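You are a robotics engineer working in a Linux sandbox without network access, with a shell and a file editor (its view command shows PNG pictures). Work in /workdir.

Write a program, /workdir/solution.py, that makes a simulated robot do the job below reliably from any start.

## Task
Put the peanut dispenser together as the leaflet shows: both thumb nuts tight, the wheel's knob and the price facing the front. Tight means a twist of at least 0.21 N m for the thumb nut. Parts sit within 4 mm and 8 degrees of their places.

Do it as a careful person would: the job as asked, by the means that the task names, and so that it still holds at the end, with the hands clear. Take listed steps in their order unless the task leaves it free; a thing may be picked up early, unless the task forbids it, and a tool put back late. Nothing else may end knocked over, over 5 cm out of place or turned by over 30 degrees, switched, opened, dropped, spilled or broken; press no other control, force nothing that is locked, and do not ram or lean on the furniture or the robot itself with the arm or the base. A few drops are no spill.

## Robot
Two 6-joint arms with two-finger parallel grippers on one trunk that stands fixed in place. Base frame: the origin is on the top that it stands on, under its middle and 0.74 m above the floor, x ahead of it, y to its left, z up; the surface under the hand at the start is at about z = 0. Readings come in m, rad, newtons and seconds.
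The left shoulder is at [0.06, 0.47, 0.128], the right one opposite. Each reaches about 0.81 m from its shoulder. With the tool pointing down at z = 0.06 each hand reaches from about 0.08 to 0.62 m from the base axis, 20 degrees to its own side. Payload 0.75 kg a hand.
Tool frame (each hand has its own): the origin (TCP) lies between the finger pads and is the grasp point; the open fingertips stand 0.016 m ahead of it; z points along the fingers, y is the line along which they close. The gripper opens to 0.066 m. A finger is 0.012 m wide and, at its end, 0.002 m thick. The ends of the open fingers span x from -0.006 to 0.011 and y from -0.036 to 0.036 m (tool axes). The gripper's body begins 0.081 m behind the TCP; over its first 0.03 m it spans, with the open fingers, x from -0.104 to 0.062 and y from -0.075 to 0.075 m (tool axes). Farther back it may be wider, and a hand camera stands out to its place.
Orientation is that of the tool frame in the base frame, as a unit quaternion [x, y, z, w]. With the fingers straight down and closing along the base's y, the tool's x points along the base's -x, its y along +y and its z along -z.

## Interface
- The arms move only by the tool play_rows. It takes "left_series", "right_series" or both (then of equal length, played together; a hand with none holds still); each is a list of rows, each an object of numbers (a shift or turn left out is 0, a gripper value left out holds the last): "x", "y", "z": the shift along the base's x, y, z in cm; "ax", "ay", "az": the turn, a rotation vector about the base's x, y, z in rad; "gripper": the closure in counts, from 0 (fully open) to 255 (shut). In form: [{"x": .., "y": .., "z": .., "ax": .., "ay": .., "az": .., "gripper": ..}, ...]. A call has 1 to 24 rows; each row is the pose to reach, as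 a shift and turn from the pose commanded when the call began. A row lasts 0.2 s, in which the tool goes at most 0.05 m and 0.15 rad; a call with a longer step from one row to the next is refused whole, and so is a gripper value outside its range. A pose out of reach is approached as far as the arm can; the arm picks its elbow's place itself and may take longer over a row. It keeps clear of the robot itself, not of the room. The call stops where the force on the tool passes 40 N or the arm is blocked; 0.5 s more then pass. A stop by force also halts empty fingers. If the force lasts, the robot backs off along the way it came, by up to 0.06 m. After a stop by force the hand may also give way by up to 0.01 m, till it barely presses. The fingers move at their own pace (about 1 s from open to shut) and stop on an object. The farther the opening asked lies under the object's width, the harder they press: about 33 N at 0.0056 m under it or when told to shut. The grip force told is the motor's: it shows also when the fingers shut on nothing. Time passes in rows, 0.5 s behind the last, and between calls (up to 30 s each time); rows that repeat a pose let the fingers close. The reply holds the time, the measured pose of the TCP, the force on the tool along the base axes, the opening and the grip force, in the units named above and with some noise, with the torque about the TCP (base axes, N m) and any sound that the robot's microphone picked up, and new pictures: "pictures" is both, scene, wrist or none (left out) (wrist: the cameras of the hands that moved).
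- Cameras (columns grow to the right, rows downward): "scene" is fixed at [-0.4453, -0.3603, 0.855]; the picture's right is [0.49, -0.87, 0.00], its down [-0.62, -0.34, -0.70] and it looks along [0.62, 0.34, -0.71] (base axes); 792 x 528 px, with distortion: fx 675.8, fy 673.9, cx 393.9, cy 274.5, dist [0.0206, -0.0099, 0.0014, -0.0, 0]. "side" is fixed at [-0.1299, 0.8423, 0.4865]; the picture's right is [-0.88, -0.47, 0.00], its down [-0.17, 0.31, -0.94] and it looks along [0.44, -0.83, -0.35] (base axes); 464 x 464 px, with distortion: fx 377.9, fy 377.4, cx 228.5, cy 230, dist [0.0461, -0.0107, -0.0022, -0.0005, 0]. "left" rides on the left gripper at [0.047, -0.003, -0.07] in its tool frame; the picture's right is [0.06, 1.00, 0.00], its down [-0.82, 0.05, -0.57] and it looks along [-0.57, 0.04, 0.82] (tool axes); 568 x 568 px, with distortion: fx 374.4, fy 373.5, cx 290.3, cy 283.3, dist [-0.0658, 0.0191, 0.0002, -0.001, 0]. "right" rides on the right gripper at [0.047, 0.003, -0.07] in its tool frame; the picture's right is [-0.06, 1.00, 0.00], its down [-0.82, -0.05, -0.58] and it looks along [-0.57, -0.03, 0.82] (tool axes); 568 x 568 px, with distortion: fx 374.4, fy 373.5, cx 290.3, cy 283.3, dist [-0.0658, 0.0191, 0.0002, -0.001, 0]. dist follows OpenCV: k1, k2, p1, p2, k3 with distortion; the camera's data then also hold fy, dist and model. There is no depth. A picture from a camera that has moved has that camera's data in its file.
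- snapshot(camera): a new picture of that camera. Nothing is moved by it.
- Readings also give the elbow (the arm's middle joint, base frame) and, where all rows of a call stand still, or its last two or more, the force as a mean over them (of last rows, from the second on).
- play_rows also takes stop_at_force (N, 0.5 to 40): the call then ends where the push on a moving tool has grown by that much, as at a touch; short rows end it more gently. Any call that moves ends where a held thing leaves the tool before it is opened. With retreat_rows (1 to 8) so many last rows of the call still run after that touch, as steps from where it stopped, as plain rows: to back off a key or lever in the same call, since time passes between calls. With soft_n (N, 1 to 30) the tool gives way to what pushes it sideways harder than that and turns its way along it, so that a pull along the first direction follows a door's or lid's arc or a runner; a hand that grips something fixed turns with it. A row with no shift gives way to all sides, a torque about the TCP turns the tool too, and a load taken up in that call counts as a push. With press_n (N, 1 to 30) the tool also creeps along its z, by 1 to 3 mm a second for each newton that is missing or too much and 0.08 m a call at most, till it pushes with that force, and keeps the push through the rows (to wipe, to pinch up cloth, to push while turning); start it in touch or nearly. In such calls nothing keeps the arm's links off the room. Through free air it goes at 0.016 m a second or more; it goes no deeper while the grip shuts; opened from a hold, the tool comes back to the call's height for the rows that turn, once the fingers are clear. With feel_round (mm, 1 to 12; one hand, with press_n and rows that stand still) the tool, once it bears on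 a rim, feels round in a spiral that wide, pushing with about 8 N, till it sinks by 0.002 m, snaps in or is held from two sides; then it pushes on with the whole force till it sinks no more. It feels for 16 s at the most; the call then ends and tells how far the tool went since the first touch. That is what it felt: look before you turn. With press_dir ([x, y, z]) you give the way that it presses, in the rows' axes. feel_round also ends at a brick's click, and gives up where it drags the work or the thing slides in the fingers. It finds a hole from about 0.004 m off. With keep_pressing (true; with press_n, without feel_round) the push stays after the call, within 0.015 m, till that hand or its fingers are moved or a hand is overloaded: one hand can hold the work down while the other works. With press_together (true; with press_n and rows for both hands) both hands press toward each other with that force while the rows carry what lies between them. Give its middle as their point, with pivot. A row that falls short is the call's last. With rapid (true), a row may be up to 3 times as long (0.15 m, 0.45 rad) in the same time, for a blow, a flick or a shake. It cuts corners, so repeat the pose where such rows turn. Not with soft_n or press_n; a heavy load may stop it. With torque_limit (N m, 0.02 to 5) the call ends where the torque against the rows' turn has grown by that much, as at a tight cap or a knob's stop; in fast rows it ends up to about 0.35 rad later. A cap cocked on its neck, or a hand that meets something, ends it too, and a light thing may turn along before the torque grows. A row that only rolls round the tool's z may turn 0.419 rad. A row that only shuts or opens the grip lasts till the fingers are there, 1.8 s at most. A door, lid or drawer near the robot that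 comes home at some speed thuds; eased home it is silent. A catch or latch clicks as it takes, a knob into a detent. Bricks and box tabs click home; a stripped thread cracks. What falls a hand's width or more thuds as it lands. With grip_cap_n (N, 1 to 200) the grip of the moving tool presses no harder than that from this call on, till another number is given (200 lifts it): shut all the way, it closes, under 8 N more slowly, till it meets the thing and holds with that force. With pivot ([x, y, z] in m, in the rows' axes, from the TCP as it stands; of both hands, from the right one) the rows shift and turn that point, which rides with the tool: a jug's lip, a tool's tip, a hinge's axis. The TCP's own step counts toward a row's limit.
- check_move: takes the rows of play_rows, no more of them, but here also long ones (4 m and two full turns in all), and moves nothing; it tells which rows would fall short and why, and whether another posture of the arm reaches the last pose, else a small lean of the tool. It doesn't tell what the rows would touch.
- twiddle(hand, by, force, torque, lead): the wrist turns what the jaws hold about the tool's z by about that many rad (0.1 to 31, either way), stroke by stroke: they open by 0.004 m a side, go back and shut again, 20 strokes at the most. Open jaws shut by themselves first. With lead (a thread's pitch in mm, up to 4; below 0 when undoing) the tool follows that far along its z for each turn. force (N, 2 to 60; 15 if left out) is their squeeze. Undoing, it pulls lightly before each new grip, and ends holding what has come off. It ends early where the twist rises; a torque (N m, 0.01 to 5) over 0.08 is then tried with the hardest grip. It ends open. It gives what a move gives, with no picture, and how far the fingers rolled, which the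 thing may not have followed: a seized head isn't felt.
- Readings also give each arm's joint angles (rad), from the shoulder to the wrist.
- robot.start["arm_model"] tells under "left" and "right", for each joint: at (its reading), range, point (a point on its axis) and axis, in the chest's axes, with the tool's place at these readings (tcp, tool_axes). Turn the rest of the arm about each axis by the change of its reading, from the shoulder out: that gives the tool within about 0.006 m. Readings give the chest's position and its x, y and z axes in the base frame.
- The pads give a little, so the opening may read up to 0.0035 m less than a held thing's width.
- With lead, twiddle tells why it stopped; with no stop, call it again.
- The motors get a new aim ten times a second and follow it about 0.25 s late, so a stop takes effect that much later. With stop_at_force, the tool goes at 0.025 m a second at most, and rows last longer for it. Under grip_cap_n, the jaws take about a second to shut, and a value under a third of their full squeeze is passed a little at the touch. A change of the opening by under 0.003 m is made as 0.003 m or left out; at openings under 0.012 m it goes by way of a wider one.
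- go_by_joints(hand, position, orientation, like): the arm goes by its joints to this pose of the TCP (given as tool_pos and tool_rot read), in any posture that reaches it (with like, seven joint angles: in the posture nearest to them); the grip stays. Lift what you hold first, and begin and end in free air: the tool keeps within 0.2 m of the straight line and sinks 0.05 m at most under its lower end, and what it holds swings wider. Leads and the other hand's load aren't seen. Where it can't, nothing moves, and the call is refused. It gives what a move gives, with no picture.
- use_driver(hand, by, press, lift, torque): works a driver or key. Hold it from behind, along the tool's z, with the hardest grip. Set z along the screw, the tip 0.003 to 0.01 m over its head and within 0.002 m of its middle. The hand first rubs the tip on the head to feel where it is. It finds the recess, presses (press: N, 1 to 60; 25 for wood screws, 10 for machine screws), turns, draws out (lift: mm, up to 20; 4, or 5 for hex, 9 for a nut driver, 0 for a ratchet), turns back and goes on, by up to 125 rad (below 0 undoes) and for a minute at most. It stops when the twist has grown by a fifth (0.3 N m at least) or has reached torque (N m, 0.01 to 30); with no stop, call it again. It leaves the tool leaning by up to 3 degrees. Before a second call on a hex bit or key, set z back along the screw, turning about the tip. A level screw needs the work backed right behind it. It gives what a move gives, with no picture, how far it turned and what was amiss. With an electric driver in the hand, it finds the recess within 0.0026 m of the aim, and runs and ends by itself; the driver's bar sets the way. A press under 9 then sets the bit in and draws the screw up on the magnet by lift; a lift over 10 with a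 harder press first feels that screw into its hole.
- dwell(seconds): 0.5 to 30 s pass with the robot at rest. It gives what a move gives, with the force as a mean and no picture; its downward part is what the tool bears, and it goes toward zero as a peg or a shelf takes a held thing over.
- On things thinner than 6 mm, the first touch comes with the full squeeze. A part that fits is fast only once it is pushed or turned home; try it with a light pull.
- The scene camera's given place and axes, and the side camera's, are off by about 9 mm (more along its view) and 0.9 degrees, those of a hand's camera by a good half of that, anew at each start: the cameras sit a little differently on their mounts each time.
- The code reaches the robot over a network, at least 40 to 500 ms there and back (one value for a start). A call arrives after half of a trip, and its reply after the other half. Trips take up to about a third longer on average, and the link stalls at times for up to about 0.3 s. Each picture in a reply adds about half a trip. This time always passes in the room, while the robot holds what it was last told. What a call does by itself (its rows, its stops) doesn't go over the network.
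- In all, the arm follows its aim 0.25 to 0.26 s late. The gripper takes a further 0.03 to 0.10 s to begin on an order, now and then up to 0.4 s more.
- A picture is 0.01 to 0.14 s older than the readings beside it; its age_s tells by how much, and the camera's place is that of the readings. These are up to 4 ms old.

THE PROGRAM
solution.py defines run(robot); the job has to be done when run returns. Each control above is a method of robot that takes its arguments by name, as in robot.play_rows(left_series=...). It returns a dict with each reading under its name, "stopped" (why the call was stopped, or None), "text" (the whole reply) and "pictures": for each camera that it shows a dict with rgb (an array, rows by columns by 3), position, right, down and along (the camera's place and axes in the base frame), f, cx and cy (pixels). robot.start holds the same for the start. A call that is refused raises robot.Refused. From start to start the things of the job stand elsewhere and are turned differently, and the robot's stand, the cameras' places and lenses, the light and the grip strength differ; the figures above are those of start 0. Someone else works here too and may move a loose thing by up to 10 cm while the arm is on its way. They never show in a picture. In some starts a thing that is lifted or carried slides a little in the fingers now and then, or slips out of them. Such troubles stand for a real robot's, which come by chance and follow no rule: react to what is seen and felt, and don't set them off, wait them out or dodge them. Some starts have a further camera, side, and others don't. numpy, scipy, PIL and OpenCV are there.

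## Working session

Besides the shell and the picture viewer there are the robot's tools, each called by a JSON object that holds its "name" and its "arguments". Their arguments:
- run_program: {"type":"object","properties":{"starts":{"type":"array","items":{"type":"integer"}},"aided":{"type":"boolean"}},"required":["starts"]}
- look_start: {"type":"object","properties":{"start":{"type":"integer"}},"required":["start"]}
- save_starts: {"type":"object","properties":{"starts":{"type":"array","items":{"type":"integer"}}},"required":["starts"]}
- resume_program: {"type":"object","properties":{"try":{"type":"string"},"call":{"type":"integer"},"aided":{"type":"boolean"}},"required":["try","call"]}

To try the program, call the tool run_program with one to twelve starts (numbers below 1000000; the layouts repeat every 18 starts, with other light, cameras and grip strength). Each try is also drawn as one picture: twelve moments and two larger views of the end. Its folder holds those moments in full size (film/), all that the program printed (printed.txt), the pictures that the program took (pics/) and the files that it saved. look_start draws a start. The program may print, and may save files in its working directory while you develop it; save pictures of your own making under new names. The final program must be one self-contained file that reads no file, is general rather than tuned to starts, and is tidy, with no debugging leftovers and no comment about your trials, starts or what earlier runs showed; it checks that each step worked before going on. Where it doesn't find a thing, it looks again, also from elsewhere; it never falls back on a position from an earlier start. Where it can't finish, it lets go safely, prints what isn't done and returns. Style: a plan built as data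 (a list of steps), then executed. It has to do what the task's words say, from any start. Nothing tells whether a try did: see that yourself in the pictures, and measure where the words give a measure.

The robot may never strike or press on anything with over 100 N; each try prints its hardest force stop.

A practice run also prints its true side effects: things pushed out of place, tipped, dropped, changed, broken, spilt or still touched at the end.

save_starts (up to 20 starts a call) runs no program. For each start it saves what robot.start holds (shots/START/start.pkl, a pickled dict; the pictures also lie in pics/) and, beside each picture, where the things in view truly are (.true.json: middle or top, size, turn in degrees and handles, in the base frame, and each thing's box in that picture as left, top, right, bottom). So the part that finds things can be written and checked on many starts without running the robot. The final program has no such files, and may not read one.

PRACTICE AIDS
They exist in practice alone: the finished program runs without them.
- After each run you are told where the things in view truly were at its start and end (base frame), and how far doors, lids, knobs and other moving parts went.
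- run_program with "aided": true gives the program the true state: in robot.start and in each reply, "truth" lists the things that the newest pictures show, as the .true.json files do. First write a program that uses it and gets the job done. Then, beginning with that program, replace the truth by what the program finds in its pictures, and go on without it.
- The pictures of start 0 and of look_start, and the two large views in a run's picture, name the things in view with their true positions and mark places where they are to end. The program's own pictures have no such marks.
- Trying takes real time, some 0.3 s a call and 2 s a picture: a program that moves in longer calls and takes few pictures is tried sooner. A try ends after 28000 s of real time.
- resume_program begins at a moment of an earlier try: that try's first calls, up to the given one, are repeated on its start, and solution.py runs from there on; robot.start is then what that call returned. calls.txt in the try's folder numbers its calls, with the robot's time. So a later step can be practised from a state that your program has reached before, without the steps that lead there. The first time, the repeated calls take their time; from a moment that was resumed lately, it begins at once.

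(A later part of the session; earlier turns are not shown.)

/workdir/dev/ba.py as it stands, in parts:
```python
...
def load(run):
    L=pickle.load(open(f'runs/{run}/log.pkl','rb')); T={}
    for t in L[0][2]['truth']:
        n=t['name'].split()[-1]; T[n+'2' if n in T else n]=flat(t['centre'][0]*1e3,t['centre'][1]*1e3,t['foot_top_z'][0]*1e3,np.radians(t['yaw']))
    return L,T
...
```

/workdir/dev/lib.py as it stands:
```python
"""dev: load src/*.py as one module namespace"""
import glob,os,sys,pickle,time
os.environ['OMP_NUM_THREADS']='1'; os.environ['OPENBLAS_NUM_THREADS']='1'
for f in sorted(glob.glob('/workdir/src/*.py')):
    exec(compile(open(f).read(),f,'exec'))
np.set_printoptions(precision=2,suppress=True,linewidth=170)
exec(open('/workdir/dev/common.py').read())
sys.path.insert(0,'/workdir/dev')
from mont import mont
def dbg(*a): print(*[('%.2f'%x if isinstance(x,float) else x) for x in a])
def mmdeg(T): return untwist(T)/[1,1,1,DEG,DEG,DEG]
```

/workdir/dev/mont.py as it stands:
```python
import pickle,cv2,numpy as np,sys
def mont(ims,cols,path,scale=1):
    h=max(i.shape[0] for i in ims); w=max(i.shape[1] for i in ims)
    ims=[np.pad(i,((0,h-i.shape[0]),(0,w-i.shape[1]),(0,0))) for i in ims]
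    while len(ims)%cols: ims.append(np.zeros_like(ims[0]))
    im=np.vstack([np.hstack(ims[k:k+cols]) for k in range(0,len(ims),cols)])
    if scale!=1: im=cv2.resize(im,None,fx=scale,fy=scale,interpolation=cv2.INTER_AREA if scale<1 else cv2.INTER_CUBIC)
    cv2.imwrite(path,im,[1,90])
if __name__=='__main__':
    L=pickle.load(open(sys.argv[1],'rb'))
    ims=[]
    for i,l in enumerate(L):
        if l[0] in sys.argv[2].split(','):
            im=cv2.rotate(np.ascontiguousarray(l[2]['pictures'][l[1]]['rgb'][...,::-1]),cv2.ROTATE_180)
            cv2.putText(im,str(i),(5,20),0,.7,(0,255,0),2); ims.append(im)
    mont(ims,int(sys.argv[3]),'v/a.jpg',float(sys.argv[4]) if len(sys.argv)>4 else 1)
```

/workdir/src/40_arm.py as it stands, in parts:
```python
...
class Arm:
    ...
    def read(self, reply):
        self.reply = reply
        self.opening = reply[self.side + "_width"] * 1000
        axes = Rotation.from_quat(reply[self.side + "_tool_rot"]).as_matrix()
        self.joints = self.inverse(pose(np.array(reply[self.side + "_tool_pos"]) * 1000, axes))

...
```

View /workdir/v/a.jpg

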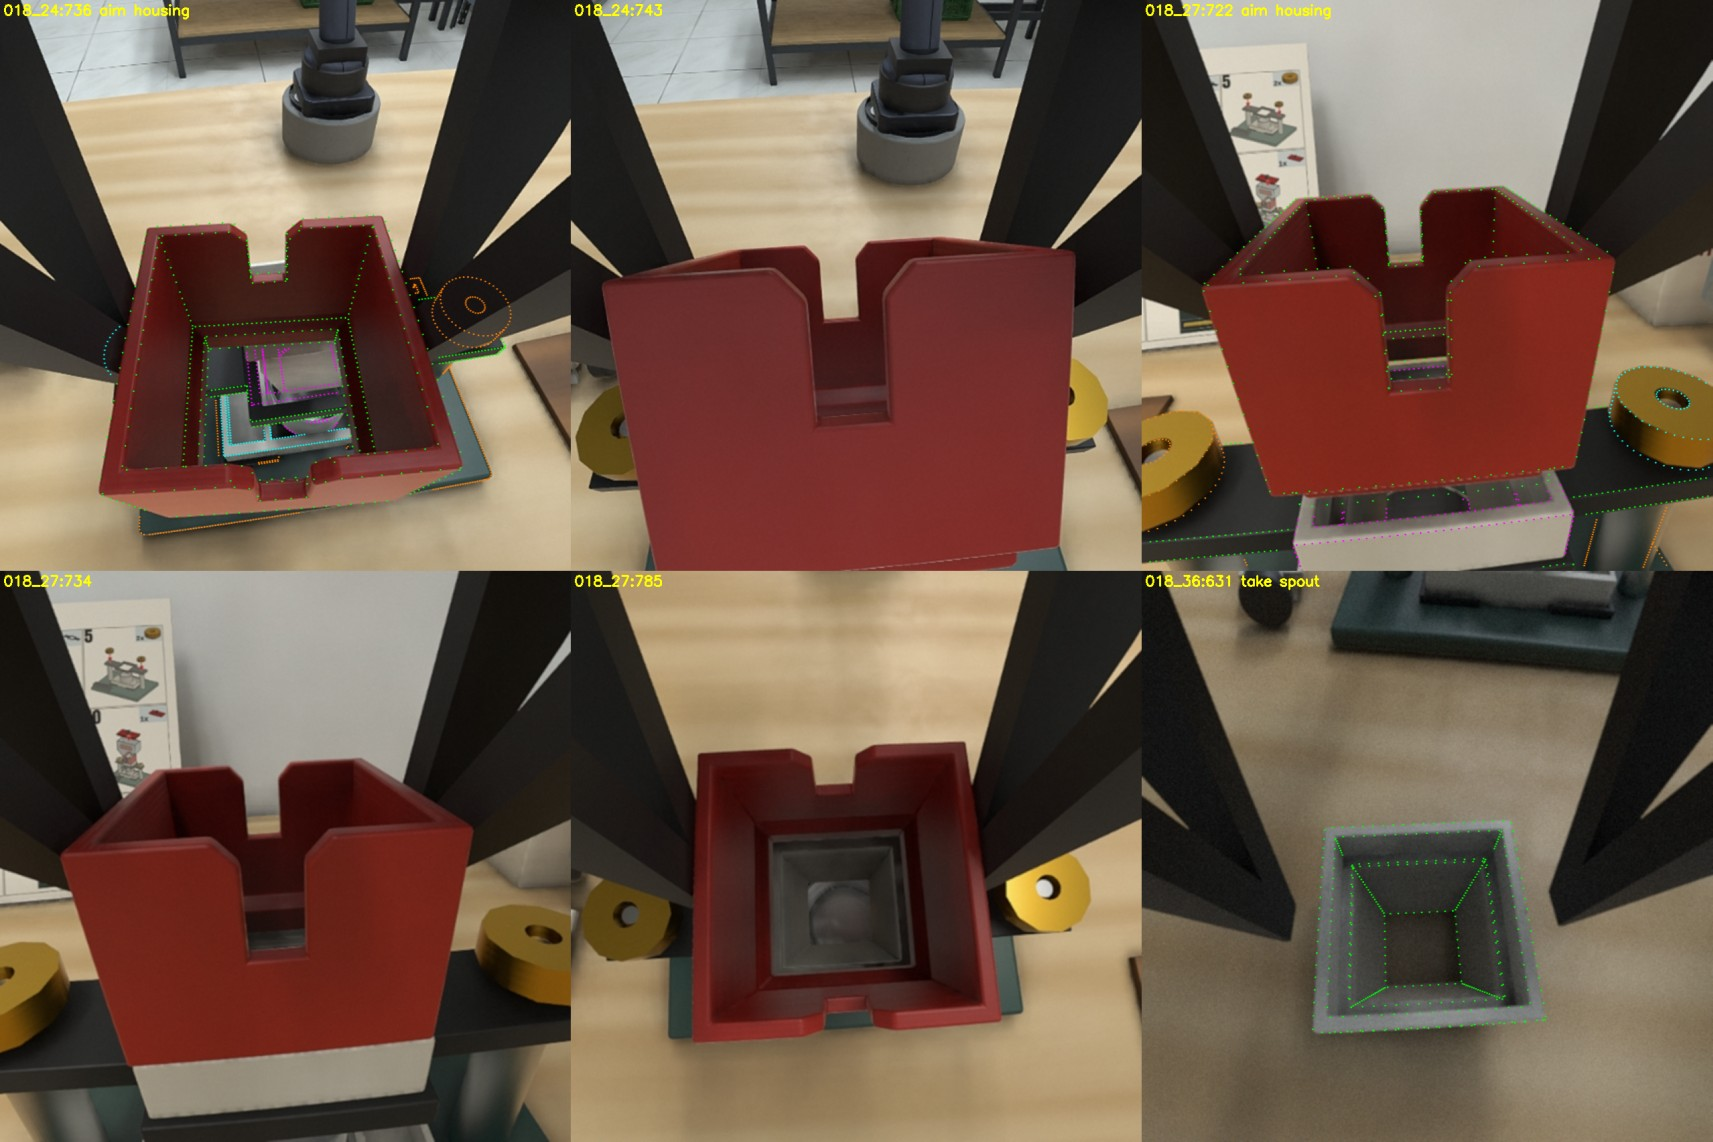

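```bash
cd /workdir && python - <<'E'
exec(open('/workdir/dev/lib.py').read())
np.set_printoptions(precision=3,suppress=True,linewidth=170)
log,_=pickle.load(open('/workdir/runs/018_start24/log.pkl','rb'))
for n,name,kw,rep in log[733:739]:
    if 'right_width' in rep: print(n,rep['time_s'],rep['right_joint angles'],rep['right_ft_torque'],rep['text'].splitlines()[0][:200])
print(log[737][3]['text'])
for m in pickle.load(open('/workdir/runs/018_start24/moves.pkl','rb')):
    if 732<=m[0]<=739: print(m[0],'before',m[2],'last',m[4][-1],'after',m[5])
E
ls runs/018_start24/film
```

```text
733 1433.6 [0.574, 0.417, 0.0, 1.319, -0.031, 1.344, -0.281] [0.04, 0.03, -0.02] time_s: 1433.6
734 1439.2 [0.895, 0.377, 0.0, 1.312, -0.028, 1.482, -1.51] [0.12, -0.19, 0.05] time_s: 1439.2
735 1442.8 [0.967, 0.335, 0.0, 1.293, -0.052, 1.541, -2.086] [0.13, -0.34, 0.13] time_s: 1442.8
737 1446.2 [0.981, 0.314, 0.0, 1.33, -0.068, 1.487, -2.103] [-0.51, 0.06, 0.19] time_s: 1446.2
738 1448.2 [1.094, 0.346, 0.0, 1.375, 0.021, 1.482, -2.08] [0.02, -0.04, 0.03] time_s: 1448.2
time_s: 1446.2
left_tool_pos: [0.2707, 0.4703, 0.313]
left_tool_rot: [0.0, 0.999, -0.001, 0.04]
left_contact_force: [0.4, -0.8, -0.7]
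left_ft_torque: [0.05, -0.01, -0.03]
left_width: 0.0661
left_grip_force: 0.0
left_joint angles: [-0.003, -0.497, 0.0, 1.756, 0.003, 1.803, -0.005]
left_elbow: [-0.0309, 0.4701, 0.4201]
right_tool_pos: [0.322, -0.1035, 0.174]
right_tool_rot: [0.999, -0.027, 0.031, 0.014]
right_contact_force: [18.9, 0.0, 20.1]
right_ft_torque: [-0.51, 0.06, 0.19]
right_width: 0.0553
right_grip_force: 26.3
right_joint angles: [0.981, 0.314, 0.0, 1.33, -0.068, 1.487, -2.103]
right_elbow: [0.143, -0.3459, 0.3951]
right joints allow a turn about the tool's z of: [5.061, -0.873]
chest position: [0.0002, 0.0001, 0.1281]
chest axes: [[1.0, 0.0, 0.0001], [0.0, 1.0, 0.0], [-0.0001, 0.0, 1.0]]
732 before [ 0.574  0.533  1.391 -0.033  1.238 -0.274] last [ 0.575  0.47   1.296 -0.031  1.348 -0.275] after [ 0.574  0.502  1.317 -0.03   1.341 -0.279]
733 before [ 0.574  0.502  1.317 -0.03   1.341 -0.279] last [ 0.574  0.382  1.317 -0.03   1.341 -0.279] after [ 0.575  0.414  1.323 -0.03   1.341 -0.278]
734 before [ 0.575  0.414  1.323 -0.03   1.341 -0.278] last [ 0.895  0.344  1.301 -0.026  1.486 -1.512] after [ 0.895  0.375  1.316 -0.026  1.48  -1.509]
735 before [ 0.895  0.375  1.316 -0.026  1.48  -1.509] last [ 1.043  0.327  1.293 -0.024  1.553 -2.077] after [ 0.967  0.334  1.296 -0.053  1.54  -2.085]
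737 before [ 0.967  0.334  1.296 -0.053  1.54  -2.085] last [ 1.084  0.32   1.352 -0.02   1.484 -2.077] after [ 0.98   0.311  1.333 -0.068  1.488 -2.102]
738 before [ 0.98   0.311  1.333 -0.068  1.488 -2.102] last [ 1.084  0.343  1.375  0.022  1.484 -2.077] after [ 1.095  0.344  1.378  0.022  1.481 -2.08 ]
739 before [ 1.095  0.344  1.378  0.022  1.481 -2.08 ] last [ 1.029  0.319  1.347 -0.025  1.484 -2.077] after [ 1.03   0.345  1.356 -0.019  1.485 -2.078]
00_0s.png
01_58s.png
02_97s.png
03_180s.png
04_288s.png
05_448s.png
06_616s.png
07_846s.png
08_1050s.png
09_1294s.png
10_1518s.png
11_1794s.png
```

```bash
cd /workdir; ls; wc -l src/* dev/*.py; free -m
```

```text
backup
dev
pics
runs
shots
solution.py
src
start0
v
   105 src/10_geometry.py
   221 src/20_shapes.py
   165 src/30_vision.py
   257 src/40_arm.py
    65 src/50_plan.py
   201 src/60_world.py
   128 src/65_finder.py
    52 src/70_calibration.py
   474 src/80_job.py
    45 dev/ba.py
    13 dev/ba2.py
    32 dev/base0.py
    72 dev/base1.py
     9 dev/build.py
    57 dev/common.py
    12 dev/e1.py
    18 dev/e2.py
    31 dev/e3.py
    10 dev/fing0.py
    63 dev/fing1.py
    13 dev/kin0.py
    41 dev/kin1.py
    10 dev/kin2.py
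    11 dev/lib.py
    59 dev/models0.py
    16 dev/mont.py
    24 dev/mv.py
    56 dev/opt.py
     9 dev/ov.py
    17 dev/pic.py
    12 dev/rs.py
    18 dev/show.py
    10 dev/t1.py
    19 dev/t10.py
     9 dev/t11.py
     9 dev/t12.py
    14 dev/t13.py
     8 dev/t2.py
    16 dev/t20.py
    21 dev/t3.py
    12 dev/t4.py
     3 dev/t5.py
    13 dev/t6.py
    27 dev/t7.py
    26 dev/t8.py
    14 dev/t9.py
   183 dev/vis0.py
    23 dev/w_exp.py
    42 dev/w_feel.py
    14 dev/w_main.py
    16 dev/w_survey.py
    44 dev/wrap.py
  2839 total
               total        used        free      shared  buff/cache   available
Mem:            3984         364        3523          13         334        3619
Swap:              0           0           0
```

```bash
cd /workdir; cat src/10_geometry.py src/20_shapes.py
```

```text
"""Assembles the peanut dispenser with two soft arms and their hand cameras.

Every part is known as a small solid model whose edges are fitted to the pictures. Looks at the
dispenser's foot calibrate the arms; looks at the part in the fingers guide each insertion.
Lengths are in mm and angles in rad. A pose is a 4 x 4 matrix, and a twist is a small shift
followed by a rotation vector, both in the pose's own axes.
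"""
from dataclasses import dataclass
from itertools import islice, product

import cv2
import numpy as np
from scipy.spatial import ConvexHull
from scipy.spatial.transform import Rotation

DEG = np.pi / 180
RANDOM = np.random.default_rng(0)
norm = np.linalg.norm


class Trouble(Exception):
    """Something did not work out; the text says what."""


class Stop(Trouble):
    """A move was cut short."""


# ---------------------------------------------------------------- poses

def rot(vector):
    return cv2.Rodrigues(np.asarray(vector, float))[0]


def rotvec(matrix):
    return Rotation.from_matrix(matrix[:3, :3]).as_rotvec()


def pose(place=(0, 0, 0), axes=None):
    result = np.eye(4)
    result[:3, 3] = place
    if axes is not None:
        result[:3, :3] = axes
    return result


def turn(x=0, y=0, z=0):
    return pose(axes=rot((x, y, z)))


def flat(x=0, y=0, z=0, yaw=0):
    return pose((x, y, z), rot((0, 0, yaw)))


def inv(frame):
    return pose(-frame[:3, :3].T @ frame[:3, 3], frame[:3, :3].T)


def apply(frame, points):
    return np.asarray(points) @ frame[:3, :3].T + frame[:3, 3]


def twist(vector):
    return pose(vector[:3], rot(vector[3:]))


def untwist(frame):
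    return np.r_[frame[:3, 3], rotvec(frame)]


def raised(frame, height):
    return pose((0, 0, height)) @ frame


def heading(frame):
    return np.arctan2(frame[1, 0], frame[0, 0])


def lean(frame):
    return np.arccos(np.clip(frame[2, 2], -1, 1))


def level(frame):
    """The pose without its height and its lean."""
    return flat(*frame[:2, 3], 0, heading(frame))


def wrap(angle, period=2 * np.pi):
    return (angle + period / 2) % period - period / 2


def blend(start, end, share):
    axes = rot(rotvec(end @ inv(start)) * share) @ start[:3, :3]
    return pose(start[:3, 3] + (end[:3, 3] - start[:3, 3]) * share, axes)


def spread(shift, degrees, about=np.eye(4)):
    """Covariance of a twist whose shifts and turns are independent in the frame `about`."""
    sigma = np.r_[np.broadcast_to(shift, 3), np.broadcast_to(degrees, 3) * DEG]
    carry = np.zeros((6, 6))
    carry[:3, :3] = carry[3:, 3:] = about[:3, :3]
    carry[:3, 3:] = np.cross(about[:3, 3], about[:3, :3].T).T
    return carry @ np.diag(sigma ** 2) @ carry.T


# ---------------------------------------------------------------- solid models

def box(xs, ys, zs):
    return np.array(list(product(xs, ys, zs)), float)


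def rect(a, b, z):
    return np.array([(a, b, z), (-a, b, z), (-a, -b, z), (a, -b, z)], float)


def ring(radius, z, x=0, y=0):
    angles = np.arange(24) * np.pi / 12
    return np.c_[x + radius * np.cos(angles), y + radius * np.sin(angles), np.full(24, z)]


def rod(radius, bottom, top, x=0, y=0):
    return np.r_[ring(radius, bottom, x, y), ring(radius, top, x, y)]


def sides(*loops):
    """The four walls that lie between these rectangles."""
    return [np.concatenate([loop[[i, i - 1]] for loop in loops]) for i in range(4)]


def walls(a, b, bottom, top, thick):
    return sides(*(rect(a - t, b - t, z) for t in (0, thick) for z in (bottom, top)))


def rounded(corners, radius):
    steps = np.arange(4) * np.pi / 6
    octant = np.array([(np.cos(u) * np.cos(v), np.sin(u) * np.cos(v), np.sin(v))
                       for v in steps[:3] for u in steps] + [(0, 0, 1)])
    middle = corners.mean(0)
    return np.concatenate([c + np.sign(c - middle) * radius * (octant - 1) for c in corners])


def along(a, b, step):
    """Points on the line from a to b, each followed by the line's direction."""
    count = max(1, int(norm(b - a) / step))
    shares = (np.arange(count)[:, None] + 0.5) / count
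    return np.c_[a + (b - a) * shares, np.tile((b - a) / norm(b - a), (count, 1))]


class Shape:
    """A union of convex solids, with the edges and drawn outlines that a camera can see on it."""

    def __init__(self, solids, outlines=(), step=1.5):
        self.solids, self.planes = solids, []
        rows = []
        for corners in solids:
            hull = ConvexHull(corners)
            faces = hull.equations
            self.planes.append(faces[np.unique(faces.round(4) + 0.0, axis=0, return_index=True)[1]])
            for f, k in np.ndindex(hull.neighbors.shape):
                g = hull.neighbors[f, k]
                if g > f and faces[f, :3] @ faces[g, :3] < 0.9995:
                    line = along(*corners[np.delete(hull.simplices[f], k)], step)
                    rows.append(np.c_[line, np.tile(np.r_[faces[f, :3], faces[g, :3]], (len(line), 1))])
        rows = np.concatenate(rows)
        rows = [rows[self.is_edge(*np.split(rows, 4, axis=1))]]
        for loop in outlines:
            for a, b in zip(loop, np.roll(loop, 1, axis=0)):
                rows.append(np.pad(along(a, b, step), ((0, 0), (0, 6))))
        self.points, self.tangents, self.side_a, self.side_b = np.split(np.concatenate(rows), 4, axis=1)
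        self.smooth = (self.side_a * self.side_b).sum(1) > 0.83
        self.low, self.high = np.concatenate(solids).min(0), np.concatenate(solids).max(0)
        self.middle = (self.low + self.high) / 2
        self.cloud = self.points[np.unique(self.points // 14, axis=0, return_index=True)[1]]

    def distance(self, points):
        """A close lower bound on how far the points are from the shape."""
        bounds = [np.maximum((points @ planes[:, :3].T + planes[:, 3]).max(1),
                             norm(points - points.clip(solid.min(0), solid.max(0)), axis=1))
                  for solid, planes in zip(self.solids, self.planes)]
        return np.min(bounds, axis=0)

    def inside(self, points):
        return np.any([(points @ p[:, :3].T + p[:, 3]).max(1) < 1e-6 for p in self.planes], axis=0)

    def is_edge(self, points, tangents, side_a, side_b):
        """Tells the edges of the union from the seams between its solids."""
        out = (side_a + side_b) / norm(side_a + side_b, axis=1, keepdims=True)
        across = np.cross(tangents, out)
        filled = sum(self.inside(points + 0.2 * (np.cos(a) * out + np.sin(a) * across)).astype(int)
                     for a in (np.arange(12) + 0.27) * np.pi / 6)
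        smooth = (side_a * side_b).sum(1) > 0.83
        return np.where(smooth, ~self.inside(points + 0.2 * out), (filled != 6) & (filled < 11))

    def hides(self, points, eye, margin=-0.05):
        """Which of the points have a solid between them and the eye."""
        hidden = np.zeros(len(points), bool)
        for planes in self.planes:
            near = points @ planes[:, :3].T + planes[:, 3] - margin
            far = planes[:, :3] @ eye + planes[:, 3] - margin
            cross = near / np.where(near == far, 1e-9, near - far)
            enter = np.where(near > 0, np.where(far > 0, 2, cross), 0).max(1)
            leave = np.where((near <= 0) & (far > 0), cross, 1).min(1)
            hidden |= enter < leave
        return hidden

    def edges(self, eye):
        """The edge points that are seen from the eye, and their tangents."""
        sight = eye - self.points
        grazing = (sight * self.side_a).sum(1) * (sight * self.side_b).sum(1) < 0
        index = np.flatnonzero(~self.smooth | grazing)
        lifted = self.points[index] + 0.3 * sight[index] / norm(sight[index], axis=1, keepdims=True)
        index = index[~self.hides(lifted, eye)]
        return self.points[index], self.tangents[index]


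BOTH = (-1, 1)


def foot_shape():
    solids = [rounded(box((-100, 100), (-70, 70), (2, 14)), 3.5)]
    for s in BOTH:
        solids += [rod(9, 14, 88, 70 * s, 10), rod(3.9, 88, 106.7, 70 * s, 10),
                   box((51 * s, 53.8 * s), (-22.8, 42.8), (14, 18.5))]
        solids += [box((20 * s, 51 * s), (10 + 30 * t, 10 + 32.8 * t), (14, 18.5)) for t in BOTH]
    return Shape(solids + [wall + (-62, -54, 0) for wall in walls(35.8, 8.8, 14, 25.4, 5.1)])


def dish_shape():
    rim = sides(*(rect(a, b, z) for a, b in ((50, 29), (47.1, 23.6)) for z in (0, 18)))
    dividers = [box((23.6 * s, 27.1 * s), (-23.6, 23.6), (4, 18)) for s in BOTH]
    return Shape(rim + dividers + [box((-47.1, 47.1), (-23.6, 23.6), (0, 4))])


def bridge_shape():
    arms = [box((29.9 * s, 85 * s), (-14.9, 14.9), (0, 8)) for s in BOTH]
    return Shape(walls(29.9, 29.9, 0, 8, 5.3) + arms, [ring(4.7, 8, 70 * s) for s in BOTH])


def spout_shape():
    funnel = sides(rect(24, 24, 27), rect(21.7, 21.7, 27), rect(16.3, 16.3, 0), rect(13.5, 13.5, 0))
    return Shape(walls(28, 28, 26, 42, 3.3) + walls(25, 25, 26, 29, 3.3) + funnel)


def housing_shape():
    solids = [box((28 * s, 24.8 * s), (-28, 28), (8.5, 50)) for s in BOTH]
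    solids += [box((-24.8, 24.8), (28 * s, 24.8 * s), (8.5, 30)) for s in BOTH]
    cheek = ((24.8, 30), (4.9, 30), (4.9, 46), (8, 50), (24.8, 50))
    solids += [np.array([(x * s, y * t, z) for x, z in cheek for y in (24.8, 28)]) for s in BOTH for t in BOTH]
    return Shape(solids + walls(24.9, 24.9, 0, 8.5, 3.9))


def wheel_shape():
    """The axle runs along y, with the knob at its negative end."""
    rounds = [rod(14.3, -47.3, -38.3), rod(4, -38.3, 31.4), rod(7, -22.3, 22.3)]
    vanes = [apply(turn(y=k * 60 * DEG), box((-19, 19), (-19.2, 19.2), (-1.5, 1.5))) for k in range(3)]
    return Shape([solid + (0, 0, 17.2) for solid in [apply(turn(x=-90 * DEG), r) for r in rounds] + vanes])


def hopper_shape():
    profile = ((60, 108), (60, 48.2), (24, 8))
    faces = [np.array([(x * u, y * s, z) for x, z in profile for u in BOTH for y in (25, 28)]) for s in BOTH]
    ends = [np.array([((x - t) * s, y, z) for x, z in profile[k:k + 2] for t in (0, 3) for y in (-25, 25)])
            for s in BOTH for k in (0, 1)]
    labels = [np.array([(x, 28 * s, z) for x, z in ((-40, 63.7), (40, 63.7), (40, 91.4), (-40, 91.4))]) for s in BOTH]
    return Shape(faces + ends + walls(24, 25, 0, 8, 3.5), labels)


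def lid_shape():
    return Shape([rounded(box((-61, 61), (-29, 29), (8, 12)), 1.2), box((-56, 56), (-24, 24), (0, 8)),
                  rod(7.5, 12, 21.5), rod(11.4, 21.5, 33.2)])


def board_shape():
    rests = [box((41 * s, 51 * s), (-52, 8), (6, 18)) for s in BOTH]
    return Shape([box((-100, 100), (-62.5, 62.5), (0, 6)), box((-40, 40), (38, 57), (6, 18))] + rests)


def leaflet_shape():
    panel = apply(pose((125, -96.5, 0), rot((60 * DEG, 0, 0))), rect(50, 35, 0) + (0, 51, 0))
    return Shape([np.r_[rect(210, 96, 0), box((-210, 210), (57, 60), [265])]], [panel], step=4)


SHAPES = {
    "foot": foot_shape(),
    "dish": dish_shape(),
    "cup": Shape([np.r_[ring(21, 2), ring(22.5, 40)]], [ring(21.5, 40)]),
    "bridge": bridge_shape(),
    "nut": Shape([rod(14.8, 4, 15)], [ring(4.1, 15)]),
    "spout": spout_shape(),
    "housing": housing_shape(),
    "wheel": wheel_shape(),
    "hopper": hopper_shape(),
    "lid": lid_shape(),
    "plate": Shape([rounded(box((-30, 30), (-3, 3), (0, 42)), 1.5)]),
    "board": board_shape(),
    "case": Shape([box((-100, 100), (-75, 75), (0, 130))], [rect(100, 24, 130)], step=4),
    "leaflet": leaflet_shape(),
    "unseen": Shape([box((-100, 800), (-700, 700), (-200, 270))], step=100),
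    "arm base": Shape([rod(104, 0, 22), rod(66, 22, 160), box((-210, -60), (-50, 50), (0, 50))], step=4),
    "arm's berth": Shape([rod(132, 0, 45), rod(92, 45, 200)], step=20),
    "mast": Shape([rod(51, 0, 42), rod(38, 42, 85), np.r_[ring(26, 70), ring(30, 600, -150)]], step=4),
}


class Fingers:
    """The two fingers in the tool frame at a given opening: their outline and the view they block."""

    OUTLINE = np.array([[(-2, 0, 16), (-17, 4.2, -26)], [(-2, 0, 16), (7.8, 0, 16)], [(7.8, 2, 16), (16.6, 19.8, -26)]])
    BODY = np.array([(-2, 0, 16), (7.8, 0, 16), (7.8, 2, 16), (-2, 2, 16), (-27, 7, -54), (-22, 28, -54),
                     (30, 5.6, -42), (20, 26.5, -42), (34, 7, -54), (33, 29, -50), (33, 7, -62), (33, 29, -62)])

    def __init__(self, opening):
        self.opening = opening
        self.middle = np.array([3, 0, 10.0])

    def side(self, points, sign):
        return (points + (0, self.opening / 2, 0)) * (1, sign, 1)

    def edges(self, eye):
        lines = np.concatenate([along(*self.side(ends, s), 1.2)[1:] for s in BOTH for ends in self.OUTLINE])
        return lines[:, :3], lines[:, 3:]

    def bodies(self):
        return [self.side(self.BODY, s) for s in BOTH]
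```

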